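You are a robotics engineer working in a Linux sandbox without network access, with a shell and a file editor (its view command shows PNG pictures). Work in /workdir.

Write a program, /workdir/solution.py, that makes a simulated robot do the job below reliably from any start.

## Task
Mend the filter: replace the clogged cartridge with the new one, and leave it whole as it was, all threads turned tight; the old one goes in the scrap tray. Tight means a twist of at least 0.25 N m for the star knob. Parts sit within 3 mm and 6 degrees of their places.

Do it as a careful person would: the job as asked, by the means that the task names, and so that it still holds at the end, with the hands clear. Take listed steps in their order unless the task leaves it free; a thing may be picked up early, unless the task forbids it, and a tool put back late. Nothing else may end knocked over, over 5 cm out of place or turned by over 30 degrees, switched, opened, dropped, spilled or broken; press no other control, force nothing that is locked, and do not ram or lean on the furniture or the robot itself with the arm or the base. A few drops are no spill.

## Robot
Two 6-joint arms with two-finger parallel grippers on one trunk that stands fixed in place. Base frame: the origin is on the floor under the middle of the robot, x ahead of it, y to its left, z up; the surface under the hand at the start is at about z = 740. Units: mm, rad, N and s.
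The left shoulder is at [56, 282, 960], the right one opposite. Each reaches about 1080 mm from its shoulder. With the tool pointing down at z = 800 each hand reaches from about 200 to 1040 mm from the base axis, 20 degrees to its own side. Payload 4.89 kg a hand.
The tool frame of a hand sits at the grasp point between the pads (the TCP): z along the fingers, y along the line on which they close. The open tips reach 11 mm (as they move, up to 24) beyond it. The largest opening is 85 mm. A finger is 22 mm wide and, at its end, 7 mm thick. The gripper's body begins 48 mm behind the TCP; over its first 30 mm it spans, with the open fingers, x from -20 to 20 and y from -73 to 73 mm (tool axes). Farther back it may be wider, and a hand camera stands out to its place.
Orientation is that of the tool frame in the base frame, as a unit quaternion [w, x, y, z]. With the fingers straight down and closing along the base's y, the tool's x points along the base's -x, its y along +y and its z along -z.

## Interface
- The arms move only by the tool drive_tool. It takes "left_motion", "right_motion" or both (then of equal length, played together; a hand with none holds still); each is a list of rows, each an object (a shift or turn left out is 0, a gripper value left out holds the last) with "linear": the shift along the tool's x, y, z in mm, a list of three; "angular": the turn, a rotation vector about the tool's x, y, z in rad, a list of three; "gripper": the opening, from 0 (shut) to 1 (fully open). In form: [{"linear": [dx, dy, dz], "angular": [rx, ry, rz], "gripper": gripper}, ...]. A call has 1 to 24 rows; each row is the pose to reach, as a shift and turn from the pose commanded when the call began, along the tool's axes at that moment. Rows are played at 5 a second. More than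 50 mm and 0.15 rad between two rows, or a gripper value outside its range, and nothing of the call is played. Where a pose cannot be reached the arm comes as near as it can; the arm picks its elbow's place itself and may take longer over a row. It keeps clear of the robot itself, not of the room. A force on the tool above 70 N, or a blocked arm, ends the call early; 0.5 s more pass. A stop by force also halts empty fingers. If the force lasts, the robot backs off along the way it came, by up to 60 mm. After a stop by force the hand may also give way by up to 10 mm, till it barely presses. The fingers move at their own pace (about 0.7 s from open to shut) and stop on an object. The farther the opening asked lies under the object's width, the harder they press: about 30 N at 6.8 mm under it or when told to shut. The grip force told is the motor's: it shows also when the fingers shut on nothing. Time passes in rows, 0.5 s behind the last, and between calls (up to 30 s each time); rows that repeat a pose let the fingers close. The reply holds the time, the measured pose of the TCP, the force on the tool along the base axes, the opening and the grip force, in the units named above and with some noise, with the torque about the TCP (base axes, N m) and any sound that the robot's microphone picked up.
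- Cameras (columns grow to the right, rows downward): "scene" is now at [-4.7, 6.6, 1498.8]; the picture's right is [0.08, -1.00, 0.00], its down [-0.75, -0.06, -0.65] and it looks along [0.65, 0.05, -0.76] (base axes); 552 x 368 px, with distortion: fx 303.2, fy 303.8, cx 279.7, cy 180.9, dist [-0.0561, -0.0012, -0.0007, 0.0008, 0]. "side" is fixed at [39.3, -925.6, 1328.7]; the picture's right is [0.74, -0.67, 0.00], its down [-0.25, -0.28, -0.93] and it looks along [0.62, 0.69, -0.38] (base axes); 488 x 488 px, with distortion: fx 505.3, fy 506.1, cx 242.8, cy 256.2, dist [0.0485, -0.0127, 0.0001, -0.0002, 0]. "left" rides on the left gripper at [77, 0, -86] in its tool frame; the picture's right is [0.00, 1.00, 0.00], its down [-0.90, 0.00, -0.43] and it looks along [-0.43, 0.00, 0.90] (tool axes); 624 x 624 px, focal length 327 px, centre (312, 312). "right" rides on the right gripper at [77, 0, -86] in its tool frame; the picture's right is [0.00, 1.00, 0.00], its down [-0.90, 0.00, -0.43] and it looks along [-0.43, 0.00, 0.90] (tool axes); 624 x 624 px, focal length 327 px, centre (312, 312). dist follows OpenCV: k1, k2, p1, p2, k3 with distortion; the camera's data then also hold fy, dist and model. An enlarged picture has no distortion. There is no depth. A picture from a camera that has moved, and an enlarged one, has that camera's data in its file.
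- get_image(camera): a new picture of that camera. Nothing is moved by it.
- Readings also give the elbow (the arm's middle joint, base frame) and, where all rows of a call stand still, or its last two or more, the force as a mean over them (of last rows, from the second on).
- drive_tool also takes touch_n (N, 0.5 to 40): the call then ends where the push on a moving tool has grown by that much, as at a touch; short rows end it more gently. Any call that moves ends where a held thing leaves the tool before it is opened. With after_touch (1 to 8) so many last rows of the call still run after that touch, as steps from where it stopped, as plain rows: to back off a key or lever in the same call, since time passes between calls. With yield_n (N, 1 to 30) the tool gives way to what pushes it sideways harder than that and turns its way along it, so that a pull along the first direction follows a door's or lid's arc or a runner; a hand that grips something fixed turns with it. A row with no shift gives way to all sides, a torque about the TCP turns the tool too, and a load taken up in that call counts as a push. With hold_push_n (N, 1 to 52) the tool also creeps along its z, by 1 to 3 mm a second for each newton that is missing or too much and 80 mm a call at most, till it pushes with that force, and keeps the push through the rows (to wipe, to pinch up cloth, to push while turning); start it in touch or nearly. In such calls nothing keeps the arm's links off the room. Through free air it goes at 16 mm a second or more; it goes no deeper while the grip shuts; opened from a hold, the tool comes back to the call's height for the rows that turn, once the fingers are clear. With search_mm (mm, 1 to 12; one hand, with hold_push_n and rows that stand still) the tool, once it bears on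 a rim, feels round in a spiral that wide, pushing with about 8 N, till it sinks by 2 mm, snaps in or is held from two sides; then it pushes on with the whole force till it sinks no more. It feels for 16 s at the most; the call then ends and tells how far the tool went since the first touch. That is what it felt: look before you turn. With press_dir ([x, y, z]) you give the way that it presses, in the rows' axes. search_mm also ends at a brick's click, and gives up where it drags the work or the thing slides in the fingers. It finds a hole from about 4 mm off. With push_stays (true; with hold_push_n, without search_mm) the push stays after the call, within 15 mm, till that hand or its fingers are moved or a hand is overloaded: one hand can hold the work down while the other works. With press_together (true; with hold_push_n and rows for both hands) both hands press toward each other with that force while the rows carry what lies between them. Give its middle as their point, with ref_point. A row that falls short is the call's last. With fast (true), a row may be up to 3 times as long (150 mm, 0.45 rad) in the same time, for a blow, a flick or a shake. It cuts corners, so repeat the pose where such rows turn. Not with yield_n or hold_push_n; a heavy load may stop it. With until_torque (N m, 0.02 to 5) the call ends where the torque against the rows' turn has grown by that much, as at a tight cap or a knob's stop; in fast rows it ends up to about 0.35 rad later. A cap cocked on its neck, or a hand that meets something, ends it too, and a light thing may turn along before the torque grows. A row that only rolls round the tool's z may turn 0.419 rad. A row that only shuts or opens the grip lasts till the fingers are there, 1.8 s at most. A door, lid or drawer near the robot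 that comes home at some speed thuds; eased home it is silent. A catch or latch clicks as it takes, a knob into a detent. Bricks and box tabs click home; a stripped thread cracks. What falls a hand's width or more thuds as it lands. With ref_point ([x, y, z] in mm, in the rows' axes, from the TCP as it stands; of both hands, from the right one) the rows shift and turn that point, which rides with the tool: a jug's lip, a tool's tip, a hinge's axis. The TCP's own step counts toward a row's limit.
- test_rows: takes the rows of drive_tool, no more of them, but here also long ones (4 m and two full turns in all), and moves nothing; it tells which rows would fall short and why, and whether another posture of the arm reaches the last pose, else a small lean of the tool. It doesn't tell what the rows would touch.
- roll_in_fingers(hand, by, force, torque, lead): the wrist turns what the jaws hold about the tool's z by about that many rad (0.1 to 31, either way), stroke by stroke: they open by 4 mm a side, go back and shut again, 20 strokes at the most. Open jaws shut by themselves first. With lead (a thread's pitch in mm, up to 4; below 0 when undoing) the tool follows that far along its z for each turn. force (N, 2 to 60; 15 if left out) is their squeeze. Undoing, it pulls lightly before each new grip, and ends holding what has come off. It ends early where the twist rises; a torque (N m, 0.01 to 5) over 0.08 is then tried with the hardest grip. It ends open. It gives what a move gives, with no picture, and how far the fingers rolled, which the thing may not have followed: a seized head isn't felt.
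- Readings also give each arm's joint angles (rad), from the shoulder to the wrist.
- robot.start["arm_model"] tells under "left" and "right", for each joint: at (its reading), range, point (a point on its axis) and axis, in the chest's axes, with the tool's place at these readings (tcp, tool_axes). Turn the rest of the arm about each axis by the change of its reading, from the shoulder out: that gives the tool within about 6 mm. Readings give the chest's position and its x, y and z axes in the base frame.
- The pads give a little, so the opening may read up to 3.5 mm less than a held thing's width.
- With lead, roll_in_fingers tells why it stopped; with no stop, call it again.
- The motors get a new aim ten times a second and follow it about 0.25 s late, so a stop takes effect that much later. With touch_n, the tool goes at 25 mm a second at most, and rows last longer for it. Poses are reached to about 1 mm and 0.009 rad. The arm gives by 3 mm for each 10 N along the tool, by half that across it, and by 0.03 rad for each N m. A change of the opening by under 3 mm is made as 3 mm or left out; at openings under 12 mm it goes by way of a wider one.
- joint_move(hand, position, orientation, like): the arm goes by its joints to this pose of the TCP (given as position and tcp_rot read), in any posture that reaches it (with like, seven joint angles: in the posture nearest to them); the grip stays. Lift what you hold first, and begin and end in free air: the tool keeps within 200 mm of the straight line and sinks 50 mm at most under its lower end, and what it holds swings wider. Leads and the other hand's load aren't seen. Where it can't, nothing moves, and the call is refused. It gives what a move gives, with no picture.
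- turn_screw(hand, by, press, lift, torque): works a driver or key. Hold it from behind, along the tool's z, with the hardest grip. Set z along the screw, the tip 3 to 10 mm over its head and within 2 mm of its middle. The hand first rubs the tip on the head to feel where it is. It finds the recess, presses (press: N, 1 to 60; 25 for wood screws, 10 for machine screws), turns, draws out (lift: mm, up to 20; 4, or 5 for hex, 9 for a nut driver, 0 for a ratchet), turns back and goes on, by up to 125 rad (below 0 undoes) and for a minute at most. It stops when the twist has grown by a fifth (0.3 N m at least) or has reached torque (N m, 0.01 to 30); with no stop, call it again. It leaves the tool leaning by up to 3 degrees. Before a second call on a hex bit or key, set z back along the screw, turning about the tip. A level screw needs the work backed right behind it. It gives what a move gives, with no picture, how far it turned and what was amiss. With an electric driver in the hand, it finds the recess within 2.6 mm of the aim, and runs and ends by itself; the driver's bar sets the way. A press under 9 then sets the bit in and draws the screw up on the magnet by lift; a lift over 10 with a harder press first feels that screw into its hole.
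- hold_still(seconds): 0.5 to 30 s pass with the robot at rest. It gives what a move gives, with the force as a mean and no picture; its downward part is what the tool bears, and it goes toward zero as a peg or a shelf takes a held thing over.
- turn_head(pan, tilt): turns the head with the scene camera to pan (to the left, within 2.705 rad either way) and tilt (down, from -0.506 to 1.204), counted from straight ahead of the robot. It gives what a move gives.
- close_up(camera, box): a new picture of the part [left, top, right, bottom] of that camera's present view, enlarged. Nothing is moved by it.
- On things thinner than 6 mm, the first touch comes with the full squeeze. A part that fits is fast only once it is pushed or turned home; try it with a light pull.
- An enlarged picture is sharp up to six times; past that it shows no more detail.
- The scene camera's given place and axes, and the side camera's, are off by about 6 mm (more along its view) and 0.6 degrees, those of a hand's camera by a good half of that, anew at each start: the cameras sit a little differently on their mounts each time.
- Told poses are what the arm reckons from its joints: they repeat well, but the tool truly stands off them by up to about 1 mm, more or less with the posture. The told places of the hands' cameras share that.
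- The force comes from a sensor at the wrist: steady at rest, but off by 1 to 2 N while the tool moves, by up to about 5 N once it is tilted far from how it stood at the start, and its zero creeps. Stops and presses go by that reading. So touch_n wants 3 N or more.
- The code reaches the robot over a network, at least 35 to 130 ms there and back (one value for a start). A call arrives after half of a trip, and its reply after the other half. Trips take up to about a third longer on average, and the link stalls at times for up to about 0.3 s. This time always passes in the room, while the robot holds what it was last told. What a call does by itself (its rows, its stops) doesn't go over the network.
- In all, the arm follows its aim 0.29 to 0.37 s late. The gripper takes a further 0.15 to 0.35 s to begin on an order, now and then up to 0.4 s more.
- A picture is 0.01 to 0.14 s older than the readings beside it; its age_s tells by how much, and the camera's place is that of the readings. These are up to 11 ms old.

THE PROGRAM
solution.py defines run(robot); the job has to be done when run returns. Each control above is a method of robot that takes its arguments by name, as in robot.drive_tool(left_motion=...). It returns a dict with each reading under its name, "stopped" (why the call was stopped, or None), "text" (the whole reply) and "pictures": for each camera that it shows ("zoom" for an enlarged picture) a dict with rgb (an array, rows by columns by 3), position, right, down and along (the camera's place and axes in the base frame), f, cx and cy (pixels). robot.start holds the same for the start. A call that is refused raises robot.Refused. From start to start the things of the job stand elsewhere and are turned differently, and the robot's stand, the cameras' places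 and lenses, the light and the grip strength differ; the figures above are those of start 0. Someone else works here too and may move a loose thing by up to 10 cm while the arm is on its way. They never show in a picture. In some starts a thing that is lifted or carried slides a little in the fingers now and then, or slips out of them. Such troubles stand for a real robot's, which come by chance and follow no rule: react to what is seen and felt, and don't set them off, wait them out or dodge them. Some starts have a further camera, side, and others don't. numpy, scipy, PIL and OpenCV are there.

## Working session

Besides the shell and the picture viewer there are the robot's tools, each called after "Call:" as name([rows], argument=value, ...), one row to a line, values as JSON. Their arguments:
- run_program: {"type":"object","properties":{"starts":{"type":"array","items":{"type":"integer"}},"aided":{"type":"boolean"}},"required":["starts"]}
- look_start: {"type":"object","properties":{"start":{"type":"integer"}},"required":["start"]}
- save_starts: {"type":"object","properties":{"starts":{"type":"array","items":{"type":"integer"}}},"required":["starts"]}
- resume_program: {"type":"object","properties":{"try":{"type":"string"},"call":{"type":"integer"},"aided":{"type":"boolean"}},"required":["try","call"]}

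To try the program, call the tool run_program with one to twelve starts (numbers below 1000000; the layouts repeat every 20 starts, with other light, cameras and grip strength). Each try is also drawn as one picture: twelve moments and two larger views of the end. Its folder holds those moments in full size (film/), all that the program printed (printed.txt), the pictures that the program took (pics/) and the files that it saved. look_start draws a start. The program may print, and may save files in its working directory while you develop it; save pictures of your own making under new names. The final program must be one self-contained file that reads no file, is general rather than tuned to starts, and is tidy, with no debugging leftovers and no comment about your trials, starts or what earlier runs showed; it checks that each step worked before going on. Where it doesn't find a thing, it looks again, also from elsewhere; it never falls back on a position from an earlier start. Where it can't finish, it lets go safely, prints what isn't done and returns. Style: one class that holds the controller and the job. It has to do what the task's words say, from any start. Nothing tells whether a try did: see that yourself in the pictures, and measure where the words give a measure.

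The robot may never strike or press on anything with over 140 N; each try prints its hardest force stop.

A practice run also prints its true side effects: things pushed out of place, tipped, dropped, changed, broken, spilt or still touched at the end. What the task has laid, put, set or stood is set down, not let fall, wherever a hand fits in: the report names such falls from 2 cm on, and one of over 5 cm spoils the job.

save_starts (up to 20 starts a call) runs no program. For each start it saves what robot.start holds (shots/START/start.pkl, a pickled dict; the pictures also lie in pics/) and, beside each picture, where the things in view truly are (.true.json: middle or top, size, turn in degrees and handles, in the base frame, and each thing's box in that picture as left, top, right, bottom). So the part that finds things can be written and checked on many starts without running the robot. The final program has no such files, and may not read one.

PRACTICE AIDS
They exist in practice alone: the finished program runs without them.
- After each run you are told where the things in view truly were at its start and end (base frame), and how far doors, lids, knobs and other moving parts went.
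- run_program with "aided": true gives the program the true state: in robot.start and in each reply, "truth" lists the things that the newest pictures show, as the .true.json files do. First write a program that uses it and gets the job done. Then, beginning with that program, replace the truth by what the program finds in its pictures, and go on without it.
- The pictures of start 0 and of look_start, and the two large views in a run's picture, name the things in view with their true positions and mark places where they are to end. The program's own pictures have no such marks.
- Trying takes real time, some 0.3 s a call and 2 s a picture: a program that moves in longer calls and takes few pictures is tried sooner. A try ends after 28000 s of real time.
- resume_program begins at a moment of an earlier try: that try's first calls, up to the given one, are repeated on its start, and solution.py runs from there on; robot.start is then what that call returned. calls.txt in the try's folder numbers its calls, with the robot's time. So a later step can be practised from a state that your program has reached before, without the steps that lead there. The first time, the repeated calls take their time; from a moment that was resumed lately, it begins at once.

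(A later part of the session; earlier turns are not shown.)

```bash
cd /workdir/dev; wc -l main.py debug.py; sed -n 1,420p main.py
```

```text
 1164 main.py
   65 debug.py
 1229 total
"""Mends the oil filter: strips it, swaps the cartridge, builds it up again and tightens the star knob.

Lengths are in mm, angles in rad. A pose is a 4 x 4 matrix; a part's frame has its origin in the middle
of its foot and z along its axis. A stance is a hand's (x, y, z, yaw, tilt), with the jaws closing level.
"""

from functools import lru_cache
from itertools import product
from types import SimpleNamespace as Record

import cv2
import numpy as np
from scipy.spatial.transform import Rotation

TABLE = 740.0        # nominal height of the bench
ROD_TIP = 171.0      # height of the filter's rod over the bench
TRAY_FLOOR = 4.0     # height of the tray's floor
LOOSE = 106.0        # height of the tallest loose part
TALL = 290.0         # height assumed for whatever else covers the mat
PITCH = 1.25         # of the knob's thread
TORQUE = 0.5         # N m, asked of the knob
CELL = 4.0           # of the bench map
SIDES = {'right': -1, 'left': 1}
TILTS = (0.0, 0.3, -0.3, 0.45, -0.45, 0.6, -0.6, 0.7, -0.8, -0.95, -1.1)
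UP = np.array([0.0, 0.0, 1.0])
RAISE = np.array([0.0, 0.0, 1.0, 0.0, 0.0])
ANGLES = np.linspace(0, 2 * np.pi, 192, endpoint=False)
SPINS = (0.0, 0.35, -0.35)   # first guesses for the turn of the knob's six lobes
CELLS = np.stack(np.meshgrid(np.arange(100, 1400, CELL), np.arange(-1000, 1000, CELL), indexing='ij'), -1)

# Colour ranges relative to the mat: log(red / green), log(blue / green) and log brightness.
COLOURS = {
    'mat': ((-0.30, -0.10, -1.3), (0.15, 0.12, 0.5)),
    'pale': ((0.15, -0.20, -0.9), (0.45, 0.15, 2.0)),
    'dark': ((0.15, -0.30, -1.3), (0.50, 0.20, 0.15)),
    'black': ((-0.20, -0.60, -5.0), (1.00, 0.20, -1.3)),
    'blue': ((-1.20, 0.18, -2.0), (0.20, 1.00, 1.0)),
    'red': ((0.90, -0.22, -2.0), (3.00, 0.20, 1.0)),
    'copper': ((0.45, -0.80, -2.5), (1.20, -0.15, 1.0)),
    'yellow': ((0.30, -2.00, -2.0), (0.85, -0.30, 1.0)),
}


# Geometry

def turn(vector):
    return Rotation.from_rotvec(vector).as_matrix()


def frame(position=(0, 0, 0), axes=np.eye(3)):
    pose = np.eye(4)
    pose[:3, :3], pose[:3, 3] = axes, position
    return pose


def carry(pose, points):
    return np.asarray(points, float) @ pose[:3, :3].T + pose[:3, 3]


def difference(start, end):
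    """Shift and rotation vector from one pose to another, along the first one's axes."""
    step = np.linalg.inv(start) @ end
    return np.append(step[:3, 3], Rotation.from_matrix(step[:3, :3]).as_rotvec())


def apart(one, other):
    return np.linalg.norm(np.subtract(one[:2], other[:2]))


def unit(vectors):
    return vectors / (np.linalg.norm(vectors, axis=-1, keepdims=True) + 1e-9)


def wrap(angle):
    return (angle + np.pi) % (2 * np.pi) - np.pi


def lean(pose):
    return np.arccos(np.clip(pose[2, 2], -1, 1))


def heading(pose):
    return np.arctan2(-pose[0, 1], pose[1, 1])


def orient(yaw, tilt):
    """Tool axes: straight down at no tilt, pointing ahead along the yaw at a positive one."""
    return turn(UP * yaw) @ turn([0, -tilt, 0]) @ np.diag([-1.0, 1.0, -1.0])


def tool_pose(stance):
    return frame(stance[:3], orient(*stance[3:]))


def tilt_of(tool):
    return np.arctan2(-tool[2, 0], -tool[2, 2])


def upright_tilt(grasp):
    """The tilt at which a part that is held like this stands upright."""
    return tilt_of(np.linalg.inv(grasp))


def gaps(points, prisms):
    """Level distance of points from prisms, given as (x, y, half x, half y, yaw, rounding, top)."""
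    x, y = points[..., :1] - prisms[:, 0], points[..., 1:2] - prisms[:, 1]
    cos, sin = np.cos(prisms[:, 4]), np.sin(prisms[:, 4])
    return np.hypot(np.maximum(abs(cos * x + sin * y) - prisms[:, 2], 0),
                    np.maximum(abs(cos * y - sin * x) - prisms[:, 3], 0)) - prisms[:, 5]


# The hand

def finger_reach(opening):
    """How far the fingertips stand beyond the TCP."""
    return np.sqrt(57.15 ** 2 - (opening / 2 - 5) ** 2) - 32.95


@lru_cache(maxsize=None)
def hand_blocks(opening):
    """Clouds of points that fill the fingers, the palm, the camera, the plug and the wrist, in the tool frame."""
    half, tip = opening / 2, finger_reach(opening)
    fingers = [(11, half + 8, tip - 10, tip), (11, half + 14, tip - 38, tip - 10), (18, 45 + opening / 3, -48, tip - 38)]
    boxes = [((-x, x), (side * half, side * y), (back, front)) for x, y, back, front in fingers for side in (-1, 1)]
    boxes += [((-19, 19), (-73, 73), (-80, -48)), ((62, 110), (-18, 18), (-125, -76)), ((38, 62), (-8, 8), (-140, -100)),
              ((-57, -30), (-17, 17), (-124, -78)), ((-38, 38), (-45, 45), (-200, -90))]
    return [np.array(list(product(*(np.linspace(a, b, int(abs(b - a) / 10) + 2) for a, b in box)))) for box in boxes]


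def hand_points(stance, opening):
    return carry(tool_pose(stance), np.vstack(hand_blocks(round(opening))))


# Shapes: stacks of rings about an axis

def star(spin=0.0):
    return 17.9 + 2.5 * np.cos(6 * (ANGLES - spin))


def slab(half_x, half_y):
    return 1 / np.maximum(abs(np.cos(ANGLES)) / half_x, abs(np.sin(ANGLES)) / half_y)


def solid(profile, marks=(), bore=0.0):
    """A shape from its (radius, height) profile; marks are further rings that show as edges."""
    radii = np.array([np.broadcast_to(r, ANGLES.shape) for r, _ in [*profile, *marks]], float)
    heights = np.array([z for _, z in [*profile, *marks]], float)
    rings = np.stack([radii * np.cos(ANGLES), radii * np.sin(ANGLES), 0 * radii + heights[:, None]], -1)
    count, height = len(profile), profile[-1][1]
    levels = np.arange(0.125, height, 0.25)
    walls = np.stack([np.interp(levels, heights[:count], r) for r in radii[:count].T], 1)
    return Record(rings=rings, count=count, height=height, walls=walls, bore=bore,
                  radius=radii.max(), middle=UP * height / 2, size=np.hypot(radii.max(), height / 2))


def bored(profile, chamfer=1.5):
    height = profile[-1][1]
    hole = [(4.5 + chamfer, 0), (4.5, chamfer), (4.5, height - chamfer), (4.5 + chamfer, height)]
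    return solid(profile, hole, 4.6 + chamfer)


def washer(radius, height, chamfer=1.5):
    return bored([(radius - 0.5, 0), (radius, 0.5), (radius, height - 0.5), (radius - 0.5, height)], chamfer)


BASE = [(slab(42, 62), 0), (slab(42, 62), 6.5), (slab(37, 37), 6.5), (slab(37, 37), 43), (35, 43), (35, 49.5)]
BOWL = [(30, 0), (30, 90), (26, 94), (14, 94), (14, 106)]
CARTRIDGE = bored([(23, 0), (23, 4.5), (22.3, 4.5), (22.3, 53.5), (23, 53.5), (23, 58)])
KNOB = solid([(8.5, 0), (8.5, 13.5), (star(), 13.5), (star(), 26)])
TRAY = solid([(slab(60, 75), 0), (slab(60, 75), 30)], [(slab(57, 72), 30)])


def whole_filter(spin):
    """The filter as it stands; without the knob's head if its spin isn't known."""
    head = [] if spin is None else [(star(spin), 171.5), (star(spin), 184)]
    return solid(BASE + [(30, 49.5)] + [(r, z + 44) for r, z in BOWL[1:]]
                 + [(13, 150), (13, 158), (8.5, 158), (8.5, 171.5)] + head)


def thing(name, shape, colours, seat=0, band=(0, 0), grip=0, two_way=False):
    """Seat: height of its foot in the filter. Band, grip: where the jaws may hold it, and where best."""
    return Record(name=name, shape=shape, colours=colours, seat=seat, band=band, grip=grip, two_way=two_way,
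                  width=2 * shape.radius, pose=None, last_seen=None)


def middle(part):
    return carry(part.pose, part.shape.middle)


def resting_tilts(part, upright):
    """Tilts of the hand at which a part may be let go: upright, within its tipping angle, or on its side."""
    tipping = np.arctan2(part.shape.walls[0].min(), 0.6 * part.shape.height)
    tilts = upright - np.sign(upright) * np.array([0, 0.35 * tipping, 0.7 * tipping, np.pi / 2])
    return [tilt for tilt in tilts if -1.15 < tilt < 1.05]


def within(shape, points):
    radius = np.hypot(points[..., 0], points[..., 1])
    level = np.floor(points[..., 2] * 4).astype(int)
    sector = np.rint(np.arctan2(points[..., 1], points[..., 0]) / ANGLES[1]).astype(int)
    wall = shape.walls[np.clip(level, 0, len(shape.walls) - 1), sector % len(ANGLES)]
    return (level >= 0) & (level < len(shape.walls)) & (radius < 0.985 * wall - 0.1) & (radius >= shape.bore)


def skin(shape, grow=0.0):
    """Points on a shape's wall, grown or shrunk, about its middle."""
    levels = np.linspace(0, len(shape.walls) - 1, 5).astype(int)
    angles, radii = ANGLES[::16], shape.walls[levels, ::16] + grow
    heights = np.linspace(-1, 1, 5)[:, None] * (shape.height / 2 + grow) + 0 * radii
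    return np.stack([radii * np.cos(angles), radii * np.sin(angles), heights], -1).reshape(-1, 3)


def discs(part):
    """Round prisms that cover a part."""
    shape, slope = part.shape, np.sin(lean(part.pose))
    between = np.arange(0, len(shape.walls), 32) if slope > 0.1 else []
    slices = [(np.hypot(*ring[:, :2].T).max(), ring[0, 2]) for ring in shape.rings[:shape.count]]
    slices += [(shape.walls[level].max(), level / 4) for level in between]
    centres = carry(part.pose, [UP * z for _, z in slices])
    return [(x, y, 0, 0, 0, r, z + r * slope) for (x, y, z), (r, _) in zip(centres, slices)]


def outline(shape, eye):
    """Points and directions of the edges and the silhouette that an eye in the shape's frame can see."""
    rings, wall = shape.rings, shape.rings[:shape.count]
    forward = np.roll(rings, -1, 1) - rings
    points, lines = [rings[:, ::4].reshape(-1, 3)], [(forward + np.roll(forward, 1, 1))[:, ::4].reshape(-1, 3)]
    rise = np.diff(wall, axis=0)
    facing = np.sum(np.cross(forward[:shape.count - 1], rise) * (eye - wall[:-1]), -1) > 0
    for ring, sector in zip(*np.nonzero(facing != np.roll(facing, 1, 1))):
        count = int(abs(rise[ring, sector, 2]) / min(0.12 * shape.radius, 4.0))
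        points.append(wall[ring, sector] + np.outer((np.arange(count) + 0.5) / max(count, 1), rise[ring, sector]))
        lines.append(np.tile(rise[ring, sector], (count, 1)))
    points, lines = np.vstack(points), np.vstack(lines)
    rays = unit(eye - points)
    hidden = within(shape, points[:, None] + rays[:, None] * np.geomspace(0.6, 200, 36)[:, None]).any(1)
    return points[~hidden], unit(lines[~hidden])


# Pictures

def tones(rgb):
    red, green, blue = cv2.split(np.log(cv2.GaussianBlur(rgb.astype(np.float32), (0, 0), 1.0) + 6))
    return cv2.merge([red - green, blue - green, (red + green + blue) / 3])


def mat_tone(rgb):
    tone = tones(rgb).reshape(-1, 3)
    teal = (tone[:, 0] < -0.12) & (tone[:, 1] - tone[:, 0] > 0.05) & (tone[:, 2] > 3.5)
    return np.median(tone[teal], 0) if teal.any() else np.float32([-0.3, 0.0, 4.8])


def coloured(view, names):
    return np.max([cv2.inRange(view.tone, *COLOURS[name]) for name in names], 0).astype(np.float32) / 255


def project(view, points):
    local = (points - view.pose[:3, 3]) @ view.pose[:3, :3]
    return view.centre + view.focal * local[..., :2] / np.maximum(local[..., 2:], 1.0)


def sample(image, pixels, outside=0.0):
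    grid = np.clip(pixels, -9, 9999).reshape(len(pixels), -1, 2).astype(np.float32) - 0.5
    values = cv2.remap(image, grid, None, cv2.INTER_LINEAR, borderValue=[outside] * 4)
    return values.reshape(pixels.shape[:-1] + image.shape[2:])


def blot(mask, pixels, border):
    """Clears the convex hull of some pixels out of a mask."""
    hull = cv2.convexHull(np.clip(pixels, -3000, 3000).reshape(-1, 2).astype(np.int32))
    cv2.fillConvexPoly(mask, hull, 0)
    cv2.polylines(mask, [hull], True, 0, 2 * border)


def match_edges(shape, pose, view, reach):
    """For each visible edge point: across which way the picture's edge lies, how far off, and how clear it is."""
    eye, axes = view.pose[:3, 3], view.pose[:3, :3]
    points, lines = outline(shape, carry(np.linalg.inv(pose), eye))
    points, lines = carry(pose, points), lines @ pose[:3, :3].T
    pixels = project(view, points)
    along = unit(project(view, points + 0.1 * lines) - pixels)
    normal = along[:, ::-1] * [-1, 1]
    depth = (points - eye) @ axes[:, 2]
    span = max(reach * view.focal / max(np.median(depth), 40.0), 1.6)
    blur = max(0.7, 2 ** np.round(np.log2(span / 8)))
    if blur not in view.blurred:
        view.blurred[blur] = cv2.GaussianBlur(view.log, (0, 0), blur)
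    steps = np.linspace(-1.3, 1.3, 27) * span
    spots, image = pixels[:, None] + normal[:, None] * steps[:, None], view.blurred[blur]
    change = [np.linalg.norm(sample(image, spots + way, np.nan) - sample(image, spots - way, np.nan), axis=-1)
              for way in max(blur, 1.0) * np.array([normal, along])[:, :, None]]
    seen = np.isfinite(change[0] + change[1]).all(1) & (depth > 20)
    across, lengthwise = np.nan_to_num(change)
    strength = across ** 2 / (across ** 2 + 4 * lengthwise ** 2 + 0.06 ** 2)
    peak = (across[:, 1:-1] >= across[:, :-2]) & (across[:, 1:-1] > across[:, 2:])
    merit = peak * strength[:, 1:-1] * np.exp(-1.5 * (steps[1:-1] / span) ** 2)
    best, rows = merit.argmax(1), np.arange(len(points))
    low, top, high = (across[rows, best + i] for i in range(3))
    fraction = np.clip((high - low) / (4 * top - 2 * low - 2 * high + 1e-9), -0.5, 0.5)
    offset = (steps[best + 1] + fraction * (steps[1] - steps[0])) * depth / view.focal
    slope = np.column_stack([normal, -np.sum(normal * (pixels - view.centre), 1) / view.focal]) @ axes.T
    return points, slope, offset, merit[rows, best] * seen


def fit(shape, pose, views, spread, reach=6.0, basis=np.eye(3), camera_spread=(1e-6,) * 6, rounds=10):
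    """Refines a pose on the pictures' edges; the spreads tell how far it, and the camera on its mount, may be off.

    Returns the pose, the share of its edges that the pictures bear out, and the camera's correction.
    """
    anchor = frame(carry(pose, shape.middle), basis)
    state, stiffness = np.zeros(12), np.diag(np.append(spread, camera_spread) ** -2.0)
    now, mount = pose, np.eye(4)
    for width in np.geomspace(reach, 0.4, rounds).clip(0.6):
        matrix, vector, merits = stiffness.copy(), -stiffness @ state, []
        for view in views:
            camera = view.pose @ mount
            points, slope, offset, merit = match_edges(shape, now, Record(**{**vars(view), 'pose': camera}), width)
            rows = np.hstack([slope @ basis, np.cross(points - carry(now, shape.middle), slope) @ basis,
                              -slope @ camera[:3, :3], -np.cross(points - camera[:3, 3], slope) @ camera[:3, :3]])
            weight = merit ** 2 * 100 / len(merit) / (width / 4) ** 2
            matrix += rows.T @ (rows * weight[:, None])
            vector += rows.T @ (offset * weight)
            merits.append(merit.mean())
        state += np.linalg.solve(matrix, vector)
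        now = anchor @ frame(state[:3], turn(state[3:6])) @ np.linalg.inv(anchor) @ pose
        mount = frame(state[6:9], turn(state[9:]))
    return now, np.mean(merits), mount


def fit_filter(pose, views):
    """Fits the whole filter and the camera's place: first for the knob's spin, then at length."""
    options = {'spread': (6, 6, 0.7, 0.002, 0.002, 0.2), 'reach': 9.0, 'camera_spread': (4, 4, 4, 0.007, 0.007, 0.007)}
    rough, _, mount = fit(whole_filter(None), pose, views, **options)
    knob, moved = rough @ frame(UP * 158), [Record(**{**vars(view), 'pose': view.pose @ mount}) for view in views]
    knob = max((fit(KNOB, knob @ frame(axes=turn(UP * spin)), moved, (2, 2, 2, 0.002, 0.002, 0.3), 4.0) for spin in SPINS),
               key=lambda result: result[1])[0]
    return fit(whole_filter(heading(knob) - heading(rough)), pose, views, rounds=30, **options)


def cover(view, mask, points, middles):
    """For each middle, the share of the points about it that fall on a mask."""
    return sample(mask, project(view, middles[:, None] + points)).mean(1)


def best_fit(part, poses, views, spread, reach=6.0, basis=np.eye(3)):
    """The best of the fits from some first guesses, or None if its edges and colours don't tell of the part."""
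    if part.shape is KNOB:
        poses = [pose @ frame(axes=turn(UP * spin)) for pose in poses for spin in SPINS]
    masks, best, best_score = [coloured(view, part.colours) for view in views], None, 0.4
    for guess in poses:
        pose, edges, _ = fit(part.shape, guess, views, spread, reach, basis)
        inner, centre = skin(part.shape, -2.0) @ pose[:3, :3].T, carry(pose, [part.shape.middle])
        fill = np.mean([cover(view, mask, inner, centre) for view, mask in zip(views, masks)])
        score = edges * min(1.0, fill / 0.75) ** 2
        if score > best_score:
            best, best_score = pose, score
    return best


def peaks(scores, points, count, distance):
    """Indices of the highest scores that lie some distance apart."""
    scores, found = scores.copy(), []
    while len(found) < count and len(scores) and scores.max() > 0:
        found.append(scores.argmax())
        scores[np.linalg.norm(points - points[found[-1]], axis=1) < distance] = 0
    return found


class FilterMender:
    """The controller and the job. A step that fails raises RuntimeError, and is then tried afresh."""

    def __init__(self, robot):
        self.robot = robot
        self.readings = dict(robot.start)
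        self.hand = 'right'
        self.held, self.grasp = None, None
        self.aim = {hand: self.tool(hand) for hand in SIDES}
        self.shoulder = {hand: np.add(robot.start['chest position'], robot.start['arm_model'][hand]['point'][0])
                         for hand in SIDES}
        self.first = {camera: robot.start['pictures'][camera] for camera in ('scene', *SIDES)}
        self.tint = {camera: mat_tone(picture['rgb']) for camera, picture in self.first.items()}
        self.mount = {camera: np.eye(4) for camera in self.first}
        self.overviews = [self.view(hand, self.first[hand]) for hand in SIDES]
        self.lens = {view.camera: np.linalg.inv(self.tool(view.camera)) @ view.told for view in self.overviews}
        self.bases = {}
        self.table = TABLE
        self.knob = thing('star knob', KNOB, ('dark', 'black'), 158, (14, 26), 22)
        self.collar = thing('sealing collar', washer(13, 8, 1.2), ('copper',), 150, (0.5, 7.5), 4, True)
        self.bowl = thing('filter bowl', bored(BOWL), ('blue',), 44, (2, 90), 78)
        self.sleeve = thing('spacer sleeve', washer(11, 19), ('pale',), 114, (0.5, 18.5), 9, True)
        self.magnet = thing('swarf magnet', washer(19, 12), ('dark', 'black'), 102, (0.5, 11.5), 6, True)
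        self.old = thing('clogged cartridge', CARTRIDGE, ('pale', 'dark', 'black', 'copper'), 44, (0, 58), 44, True)
        self.new = thing('new cartridge', CARTRIDGE, ('pale', 'yellow'), 44, (0, 58), 44, True)
        self.tray = thing('scrap tray', TRAY, ('red',))
        self.stack = [self.knob, self.collar, self.bowl, self.sleeve, self.magnet]
        self.parts = [*self.stack, self.old, self.new]
        self.tight = False
        self.spoiled_spots = []
        self.explained = np.zeros(CELLS.shape[:2], bool)
        self.chart()

    # The job

    def mend(self):
        steps = [('find the filter, the tray and the new cartridge', self.survey, ())]
        steps += [(f'take off the {part.name}', self.bring, (part, 'bench')) for part in self.stack]
        steps += [('put the clogged cartridge in the scrap tray', self.bring, (self.old, 'tray'))]
        steps += [(f'fit the {part.name}', self.bring, (part, 'rod')) for part in [self.new, *reversed(self.stack)]]
        try:
            while steps:
                self.persist(steps[0][1], *steps[0][2])
                steps.pop(0)
            print('The filter is mended.')
        except RuntimeError as trouble:
            print(f'Stopped: {trouble}. Not done: ' + '; '.join(step[0] for step in steps) + '.')
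        finally:
            self.withdraw()

    def persist(self, step, *arguments, tries=7):
        for left in reversed(range(tries)):
```

```bash
cd /workdir/dev; sed -n 420,800p main.py
```

```text
        for left in reversed(range(tries)):
            try:
                return step(*arguments)
            except RuntimeError:
                self.recover()
                if self.held or not left:
                    raise

    def survey(self):
        """Measures the filter with each hand, which also calibrates its camera, and finds the loose things."""
        self.use(self.hand)
        base = self.base() if self.bases else self.locate_filter()
        for hand in sorted(SIDES, key=lambda hand: hand != self.hand):
            if hand not in self.bases:
                self.use(hand)
                self.measure_filter(base)
        self.find(self.tray)
        self.find(self.new)

    def bring(self, part, where):
        """Takes a part to the bench, the tray or the rod; by way of the bench if it needs another grip."""
        for _ in range(5):
            if part.pose is None:
                self.find(part)
            if self.is_at(part, where):
                return
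            goal = self.pick(part, where)
            if goal == 'rod':
                self.put_on_rod(part)
            else:
                self.set_down(part, goal)
            if not self.look(part):
                self.lose(part)
        raise RuntimeError(f'the {part.name} does not come to rest in its place')

    def is_at(self, part, where):
        if where == 'tray':
            if self.in_tray(middle(part)) and not self.look(self.tray):
                self.find(self.tray)
            return self.in_tray(middle(part)) and middle(part)[2] < self.table + 38
        if lean(part.pose) > 0.08:
            return False
        if where == 'rod':
            return np.linalg.norm(part.pose[:3, 3] - self.seat(part)) < 3 and (part is not self.knob or self.tight)
        return part.pose[2, 3] < self.table + 3 and not self.in_tray(middle(part))

    def recover(self):
        """Frees the hand after a failed step: what it still holds is set down on the bench."""
        for _ in range(4):
            try:
                if not self.held:
                    return self.clear()
                self.draw_off_rod()
                return self.set_down(self.held, 'bench')
            except RuntimeError:
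                continue

    def withdraw(self):
        self.recover()
        try:
            if self.held:
                self.shift(UP * (self.table - self.stance()[2]), 2.0, touch_n=5)
                self.let_go()
            self.park()
        except RuntimeError as trouble:
            print(f'The hand is not clear: {trouble}.')

    # Picking and placing

    def pick(self, part, where):
        """Takes a part up; returns where this grip can bring it."""
        for _ in range(4):
            if part.pose is None:
                self.find(part)
            hand, stance, opening, goal = self.plan(part, where)
            self.use(hand)
            self.open_to(opening)
            planned = middle(part)
            self.travel(stance + RAISE * max(45.0, self.rise(stance, opening, 20.0, 20.0)))
            if not self.look(part):
                self.lose(part)
            elif np.linalg.norm(middle(part) - planned) < 3.0:
                break
        else:
            raise RuntimeError(f'the {part.name} does not stay where it was seen')
        stance[:2] += (middle(part) - planned)[:2]
        self.shift((stance[:3] - self.tool()[:3, 3]) * [1, 1, 0])
        if self.shift(UP * (stance[2] - self.stance()[2]), 5.0, touch_n=8):
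            self.lose(part)
            raise RuntimeError(f'the fingers met something at the {part.name}')
        self.grasp = np.linalg.inv(self.tool()) @ part.pose
        self.grasp[1, 3] -= carry(self.grasp, part.shape.middle)[1]
        if part is self.knob and self.on_rod(part) and lean(part.pose) < 0.1:
            self.unscrew()
        else:
            self.open_to(part.width - 9)
        if abs(self.reading('gripper_width') - part.width) > 4.5:
            self.open_to(opening)
            self.lose(part)
            raise RuntimeError(f'the jaws did not close on the {part.name}')
        self.held = part
        self.draw_off_rod()
        return goal

    def draw_off_rod(self):
        needed = self.table + ROD_TIP + 10 - self.foot()[2]
        if apart(self.foot(), self.seat(self.held)) < 15 and needed > 0:
            self.move(UP * needed, 12.0)

    def set_down(self, part, where):
        """Lowers the held part by touch, as nearly upright as the hand allows, and lets go once it rests."""
        self.clear(LOOSE - 11)
        doubt = 0.0 if self.measure_grasp() else part.shape.height
        options = ((self.placing(self.hand, part, self.grasp, where, tilt, self.stance()[3], slack), slack)
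                   for slacks in ((0, 4), (15,)) for tilt in resting_tilts(part, upright_tilt(self.grasp)) for slack in slacks)
        stance, slack = next((option for option in options if option[0] is not None), (None, 0))
        if stance is None:
            raise RuntimeError(f'there is no room to set the {part.name} down')
        self.travel(stance + RAISE * (LOOSE + 14))
        for height, step, force in ((15 + doubt, 10.0, 8), (-25, 2.0, 4), (-25, 2.0, 8)):
            touched = self.shift(UP * min(0.0, stance[2] + height - self.stance()[2]), step, touch_n=force)
            if self.stance()[2] < stance[2] + 2:
                break
        if not touched or self.stance()[2] > stance[2] + 8 + slack + doubt:
            self.spoiled_spots.append((*stance[:2], 0, 0, 0, 10, self.table))
            if where == 'tray':
                self.lose(self.tray)
            raise RuntimeError(f'the {part.name} did not meet the {where} at its height')
        self.let_go()
        part.pose[2, 3] = (tool_pose(stance) @ self.grasp)[2, 3]

    def measure_grasp(self):
        """Measures how the held part lies in the jaws, where it may have slid and swung; False if it isn't made out."""
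        part, tool = self.held, self.tool()
        expected, basis = tool @ self.grasp, turn(UP * heading(tool))
        pivot = frame(carry(tool, UP * (finger_reach(part.width) - 8)), basis)
        near = [frame(UP * -slide) @ expected for slide in (0, 4)]
        far = [pivot @ frame(axes=turn([0, swing, 0])) @ np.linalg.inv(pivot) @ frame(UP * -slide) @ expected
               for slide in (0, 6, 12, 18, 25) for swing in np.linspace(-0.9, 0.9, 7)]
        for guesses, border, spread in ((near, 8, (2, 0.4, 2, 0.01, 0.04, 0.5)), (far, 45, (5, 1, 5, 0.05, 0.15, 0.5))):
            view = self.close_up(carry(expected, part.shape.middle), part.shape.size + border)
            pose = best_fit(part, guesses, [view], spread, 5.0 + border / 15, basis)
            if pose is not None:
                self.grasp = np.linalg.inv(tool) @ pose
                return True
        return False

    def put_on_rod(self, part):
        """Lines the held part up over the rod by sight, and slides it down by touch."""
        stance = self.placing(self.hand, part, self.grasp, 'rod', upright_tilt(self.grasp), self.stance()[3], 4)
        if stance is None:
            raise RuntimeError(f'the {part.name} cannot be brought over the rod')
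        tip, seat = self.table + ROD_TIP, self.seat(part)
        self.travel(stance + RAISE * (tip + 14 - seat[2]))
        self.line_up(part, tip + 6)
        if part is self.knob:
            return self.screw_on()
        if self.lower_foot(tip - 14, 2.0, 12):
            self.feel_for_hole()
        if self.lower_foot(seat[2] + 8, 5.0, 15):
            self.feel_for_hole()
            self.lower_foot(seat[2] + 8, 3.0, 20)
        for force in (8, 16):
            self.lower_foot(seat[2] - 18, 2.0, force)
            if self.foot()[2] < seat[2] + 2.5:
                break
        if self.foot()[2] > seat[2] + 5:
            raise RuntimeError(f'the {part.name} sticks on the rod')
        self.let_go()
        part.pose = frame(seat)

    def line_up(self, part, height):
        """Brings the held part upright over the rod with its foot at this height."""
        goal = np.append(self.seat(part)[:2], height)
        for _ in range(4):
            before = self.foot()
            if not self.measure_grasp() or np.linalg.norm(self.foot() - before) > 9:
                raise RuntimeError(f'the {part.name} has shifted in the jaws')
            pose = self.tool() @ self.grasp
            if apart(carry(pose, part.shape.middle), goal) < 0.7 and abs(pose[2, 3] - height) < 2 and lean(pose) < 0.02:
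                return
            stance = self.stance()
            stance[4] += upright_tilt(self.grasp) - tilt_of(self.tool())
            self.follow([stance])
            self.move(goal + part.shape.middle - carry(self.tool() @ self.grasp, part.shape.middle), 5.0)

    def foot(self):
        return (self.tool() @ self.grasp)[:3, 3]

    def lower_foot(self, height, step, force):
        drop = self.foot()[2] - height
        return drop > 0 and self.shift(-UP * drop, step, touch_n=force)

    def feel_for_hole(self):
        down = self.tool()[:3, :3].T @ -UP
        self.drive([np.zeros(6)] * 3, hold_push_n=10, search_mm=4, press_dir=down.tolist())
        self.aim[self.hand] = self.tool()
        self.check_hold()

    def let_go(self):
        part, self.held = self.held, None
        part.pose = self.tool() @ self.grasp
        self.open_to(part.width + 16)
        self.clear()

    def lose(self, part):
        if part.pose is not None:
            part.last_seen, part.pose = middle(part), None

    # The star knob

    def unscrew(self):
        self.tight = False
        for _ in range(6):
            self.roll(by=-31, lead=-PITCH)
            if self.reading('grasp_force') > 3:
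                return
        self.lose(self.knob)
        raise RuntimeError('the star knob does not come off')

    def screw_on(self):
        """Starts the knob on its thread with one long turn under a light push, then rolls it home."""
        knob, seat, tip = self.knob, self.seat(self.knob), self.table + ROD_TIP
        self.lower_foot(tip - 22, 2.0, 8)
        if self.foot()[2] > tip - 1.5:
            self.feel_for_hole()
        start = self.stance()
        end = self.arm(self.hand, start).bearing - 2.5
        turns = np.linspace(0, end - start[3], int((start[3] - end) / 0.13) + 2)[1:]
        for some in np.array_split(turns, len(turns) // 22 + 1):
            height = self.stance()[2]
            self.follow([[*(seat + turn(UP * angle) @ (start[:3] - seat))[:2], height, start[3] + angle, start[4]]
                         for angle in some], hold_push_n=4)
        knob.pose, self.held = self.tool() @ self.grasp, None
        self.open_to(knob.width + 16)
        self.follow([[*seat[:2], knob.pose[2, 3] + knob.grip + 8, end, 0.0]])
        for _ in range(6):
            stop = self.roll(by=31, lead=PITCH, torque=TORQUE)
            if stop:
                break
        self.open_to(knob.width + 16)
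        knob.pose = frame(seat)
        self.clear()
        self.tight = 'rose to the torque' in (stop or '')
        if not self.tight:
            self.lose(knob)
            raise RuntimeError('the star knob does not come tight')

    def roll(self, **options):
        stop = self.call('roll_in_fingers', hand=self.hand, force=20, **options)['stopped']
        self.aim[self.hand] = self.tool()
        return stop

    # Planning

    def seat(self, part):
        return np.append(self.bases[self.hand][:2, 3], self.table + part.seat)

    def on_rod(self, part):
        return bool(self.bases) and apart(middle(part), self.base()[:3, 3]) < 8

    def in_tray(self, point):
        return self.tray.pose is not None and np.all(abs(carry(np.linalg.inv(self.tray.pose), point)[:2]) < (55, 70))

    def base(self):
        return self.bases.get(self.hand, next(iter(self.bases.values())))

    def obstacles(self, slack=0.0, target=None):
        """Prisms over all that is known to stand on the bench; those apart from the work are grown by the slack."""
        prisms = [(0, 0, 0, 0, 0, 0, self.table)]
        if self.bases:
            x, y, yaw = *self.base()[:2, 3], heading(self.base())
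            prisms += [(x, y, a, b, yaw, slack, self.table + top) for a, b, top in ((42, 62, 11), (37, 37, 50), (12, 63, 37))]
            prisms += [(x, y, 0, 0, 0, 4, self.table + ROD_TIP)]
        if self.tray.pose is not None:
            walls = [(x, 0, 2, 75) for x in (-58, 58)] + [(0, y, 60, 2) for y in (-73, 73)]
            prisms += [(*carry(self.tray.pose, (x, y, 0))[:2], a, b, heading(self.tray.pose), slack, self.table + top)
                       for x, y, a, b, top in [(*wall, 30) for wall in walls] + [(0, 0, 58, 73, TRAY_FLOOR)]]
        for part in self.parts:
            if part.pose is not None and part is not self.held and part is not target:
                grow = 0.0 if self.on_rod(part) else slack
                prisms += [(*disc[:5], disc[5] + grow, disc[6]) for disc in discs(part)]
        return np.array(prisms, float)

    def rise(self, stance, opening, margin, gap, prisms=None, hand=None, floor=0.0):
        """How far a stance must go up for the hand and its load to pass, by the gap, over all within the margin."""
        points = [hand_points(stance, opening), self.arm(hand or self.hand, stance).points]
        if self.held and prisms is None:
            shape = self.held.shape
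            load = np.vstack([skin(shape), skin(shape, -2) * [0.3, 0.3, 1]]) + shape.middle
            points.append(carry(tool_pose(stance) @ self.grasp, load))
        points, prisms = np.vstack(points), self.obstacles() if prisms is None else prisms
        prisms = prisms[gaps(points.mean(0), prisms) < 400]
        tops = np.where(gaps(points, prisms) < margin, prisms[:, 6], 0).max(1, initial=self.table + floor)
        cells = np.clip(np.rint((points[:, :2] - CELLS[0, 0]) / CELL).astype(int), 0, np.subtract(self.room.shape, 1))
        tops[self.room[tuple(cells.T)] < 4 + margin / 3] = self.table + TALL
        return np.max(tops + gap - points[:, 2])

    def arm(self, hand, stance):
        """Which way the arm points at a stance, how far it is stretched, and points about its wrist joints."""
        side, shoulder, fingers = SIDES[hand], self.shoulder[hand], orient(*stance[3:])[:, 2]
        wrist = stance[:3] - 242 * fingers
        x, y = (wrist - shoulder)[:2]
        bearing = np.arctan2(y, x) + side * np.arcsin(134 / max(np.hypot(x, y), 134))
        across = np.array([-np.sin(bearing), np.cos(bearing), 0])
        ahead = np.cross(fingers, across)
        joint = wrist - 100 * ahead / np.linalg.norm(ahead)
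        forearm = joint + side * 134 * across
        ball = 45.0 * np.array(list(product((-1, 0, 1), (-1, 0, 1), (-1, 0)))) * [1, 1, 1.3]
        stretch = np.linalg.norm(forearm - shoulder)
        return Record(bearing=bearing, stretch=stretch, points=np.vstack([centre + ball for centre in (wrist, joint, forearm)]),
                      reaches=300 < stretch < 806 and abs(stance[3] - bearing) < 2.65 and joint[0] > 170)

    def clears(self, hand, stance, opening, prisms, lift):
        """Whether the hand is free and within reach at a stance, and up to a lift over it."""
        return (all(self.arm(hand, stance + RAISE * height).reaches for height in (0, lift))
                and self.rise(stance, opening, 3.0, 1.2, prisms, hand) <= 0)

    def plan(self, part, where):
        """The easiest grip that takes a part from where it is to its goal, or else to the bench."""
        if where == 'tray' and self.tray.pose is None:
            self.find(self.tray)
        if part.two_way and part.pose[2, 2] < 0:
            part.pose = part.pose @ frame(UP * part.shape.height, turn([np.pi, 0, 0]))
        options = sorted(self.grips(part), key=lambda option: option[0])
        goals = ['bench'] if where == 'bench' or lean(part.pose) > 0.1 else [where, 'bench']
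        for goal, (slack, play) in product(goals, ((8.0, 16), (0.0, 10))):
            prisms, opening = self.obstacles(slack, part), min(part.width + play + (part is self.bowl) * slack, 85)
            for _, hand, stance, tilt in options:
                if part is self.knob and stance[4] and lean(part.pose) < 0.1 and (goal == 'rod' or self.on_rod(part)):
                    continue
                stance = self.seat_grip(hand, part, stance.copy(), tilt, opening, prisms)
                if stance is None:
                    continue
                grasp = np.linalg.inv(tool_pose(stance)) @ part.pose
                if self.placing(hand, part, grasp, goal, tilt, stance[3]) is not None:
                    return hand, stance, opening, goal
        self.lose(part)
        raise RuntimeError(f'no hand can get at the {part.name}')

    def grips(self, part):
        """Yields (cost, hand, stance, tilt for setting down) for the ways to take a part across its axis."""
        point, axis, slope = carry(part.pose, UP * part.grip), part.pose[:3, 2], lean(part.pose)
        for hand in SIDES:
            bearing = self.arm(hand, np.append(point, (0, 0))).bearing
            yaws = bearing + np.linspace(-2.6, 2.6, 21)
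            if np.sin(slope) > 0.1:
                yaws = bearing + wrap(np.arctan2(axis[1], axis[0]) + np.array([0, np.pi]) - bearing)
            for yaw, tilt in product(yaws, TILTS):
                axes = orient(yaw, tilt)
                stance = np.append(point - 8 * axes[:, 2], (yaw, tilt))
                cost = (tilt ** 2 + 0.3 * (tilt < 0) + 0.15 * abs(yaw - bearing) + 0.4 * (hand != self.hand)
                        + max(0.0, self.arm(hand, stance + RAISE * 100).stretch - 740) / 100)
                upright = upright_tilt(frame(axes=axes.T) @ part.pose)
                for end in resting_tilts(part, upright) if slope > 0.1 else [tilt]:
                    yield cost + end ** 2 + 6 * abs(end - upright), hand, stance, end

    def seat_grip(self, hand, part, stance, tilt, opening, prisms):
        """Draws a grip back until the hand is clear both here and when setting down; None if too little is held."""
        own, inverse = np.array(discs(part)), np.linalg.inv
        lift = self.table + ROD_TIP + 20 - part.pose[2, 3] if self.on_rod(part) else 45.0
        if not self.arm(hand, stance + RAISE * lift).reaches:
            return None
        later = np.array([0, 0, 0, stance[3], tilt])
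        for _ in range(1 + (tilt != stance[4])):
            rings = carry(tool_pose(later) @ inverse(tool_pose(stance)) @ part.pose, part.shape.rings)
            under = rings[..., 2].min() + 1.8 - hand_points(later, part.width)[:, 2].min()
            stance[:3] += max(under, 0) * orient(*stance[3:]) @ orient(*later[3:]).T @ UP
            stance[2] += max(0, self.rise(stance, part.width, 3.0, 1.8, prisms, hand),
                             self.rise(stance, opening, 3.0, 1.8, np.vstack([prisms, own]), hand))
        levels = np.arange(*part.band, 0.5) + 0.25
        x, _, z = carry(inverse(tool_pose(stance)) @ part.pose, np.outer(levels, UP)).T
        tip = finger_reach(part.width)
        contact = 0.5 * np.sum((abs(x) < 11) & (z < tip) & (z > tip - 38))
        return stance if contact >= min(0.5 * (part.band[1] - part.band[0]), 18) else None

    def placing(self, hand, part, grasp, where, tilt, yaw, slack=0):
        """The stance that rests a part, held like this and at this tilt, at its goal; None if there is none."""
        prisms = self.obstacles(0.0, part)
        if where == 'rod':
            spots, lift = [self.seat(part)], ROD_TIP + 20 - part.seat
```

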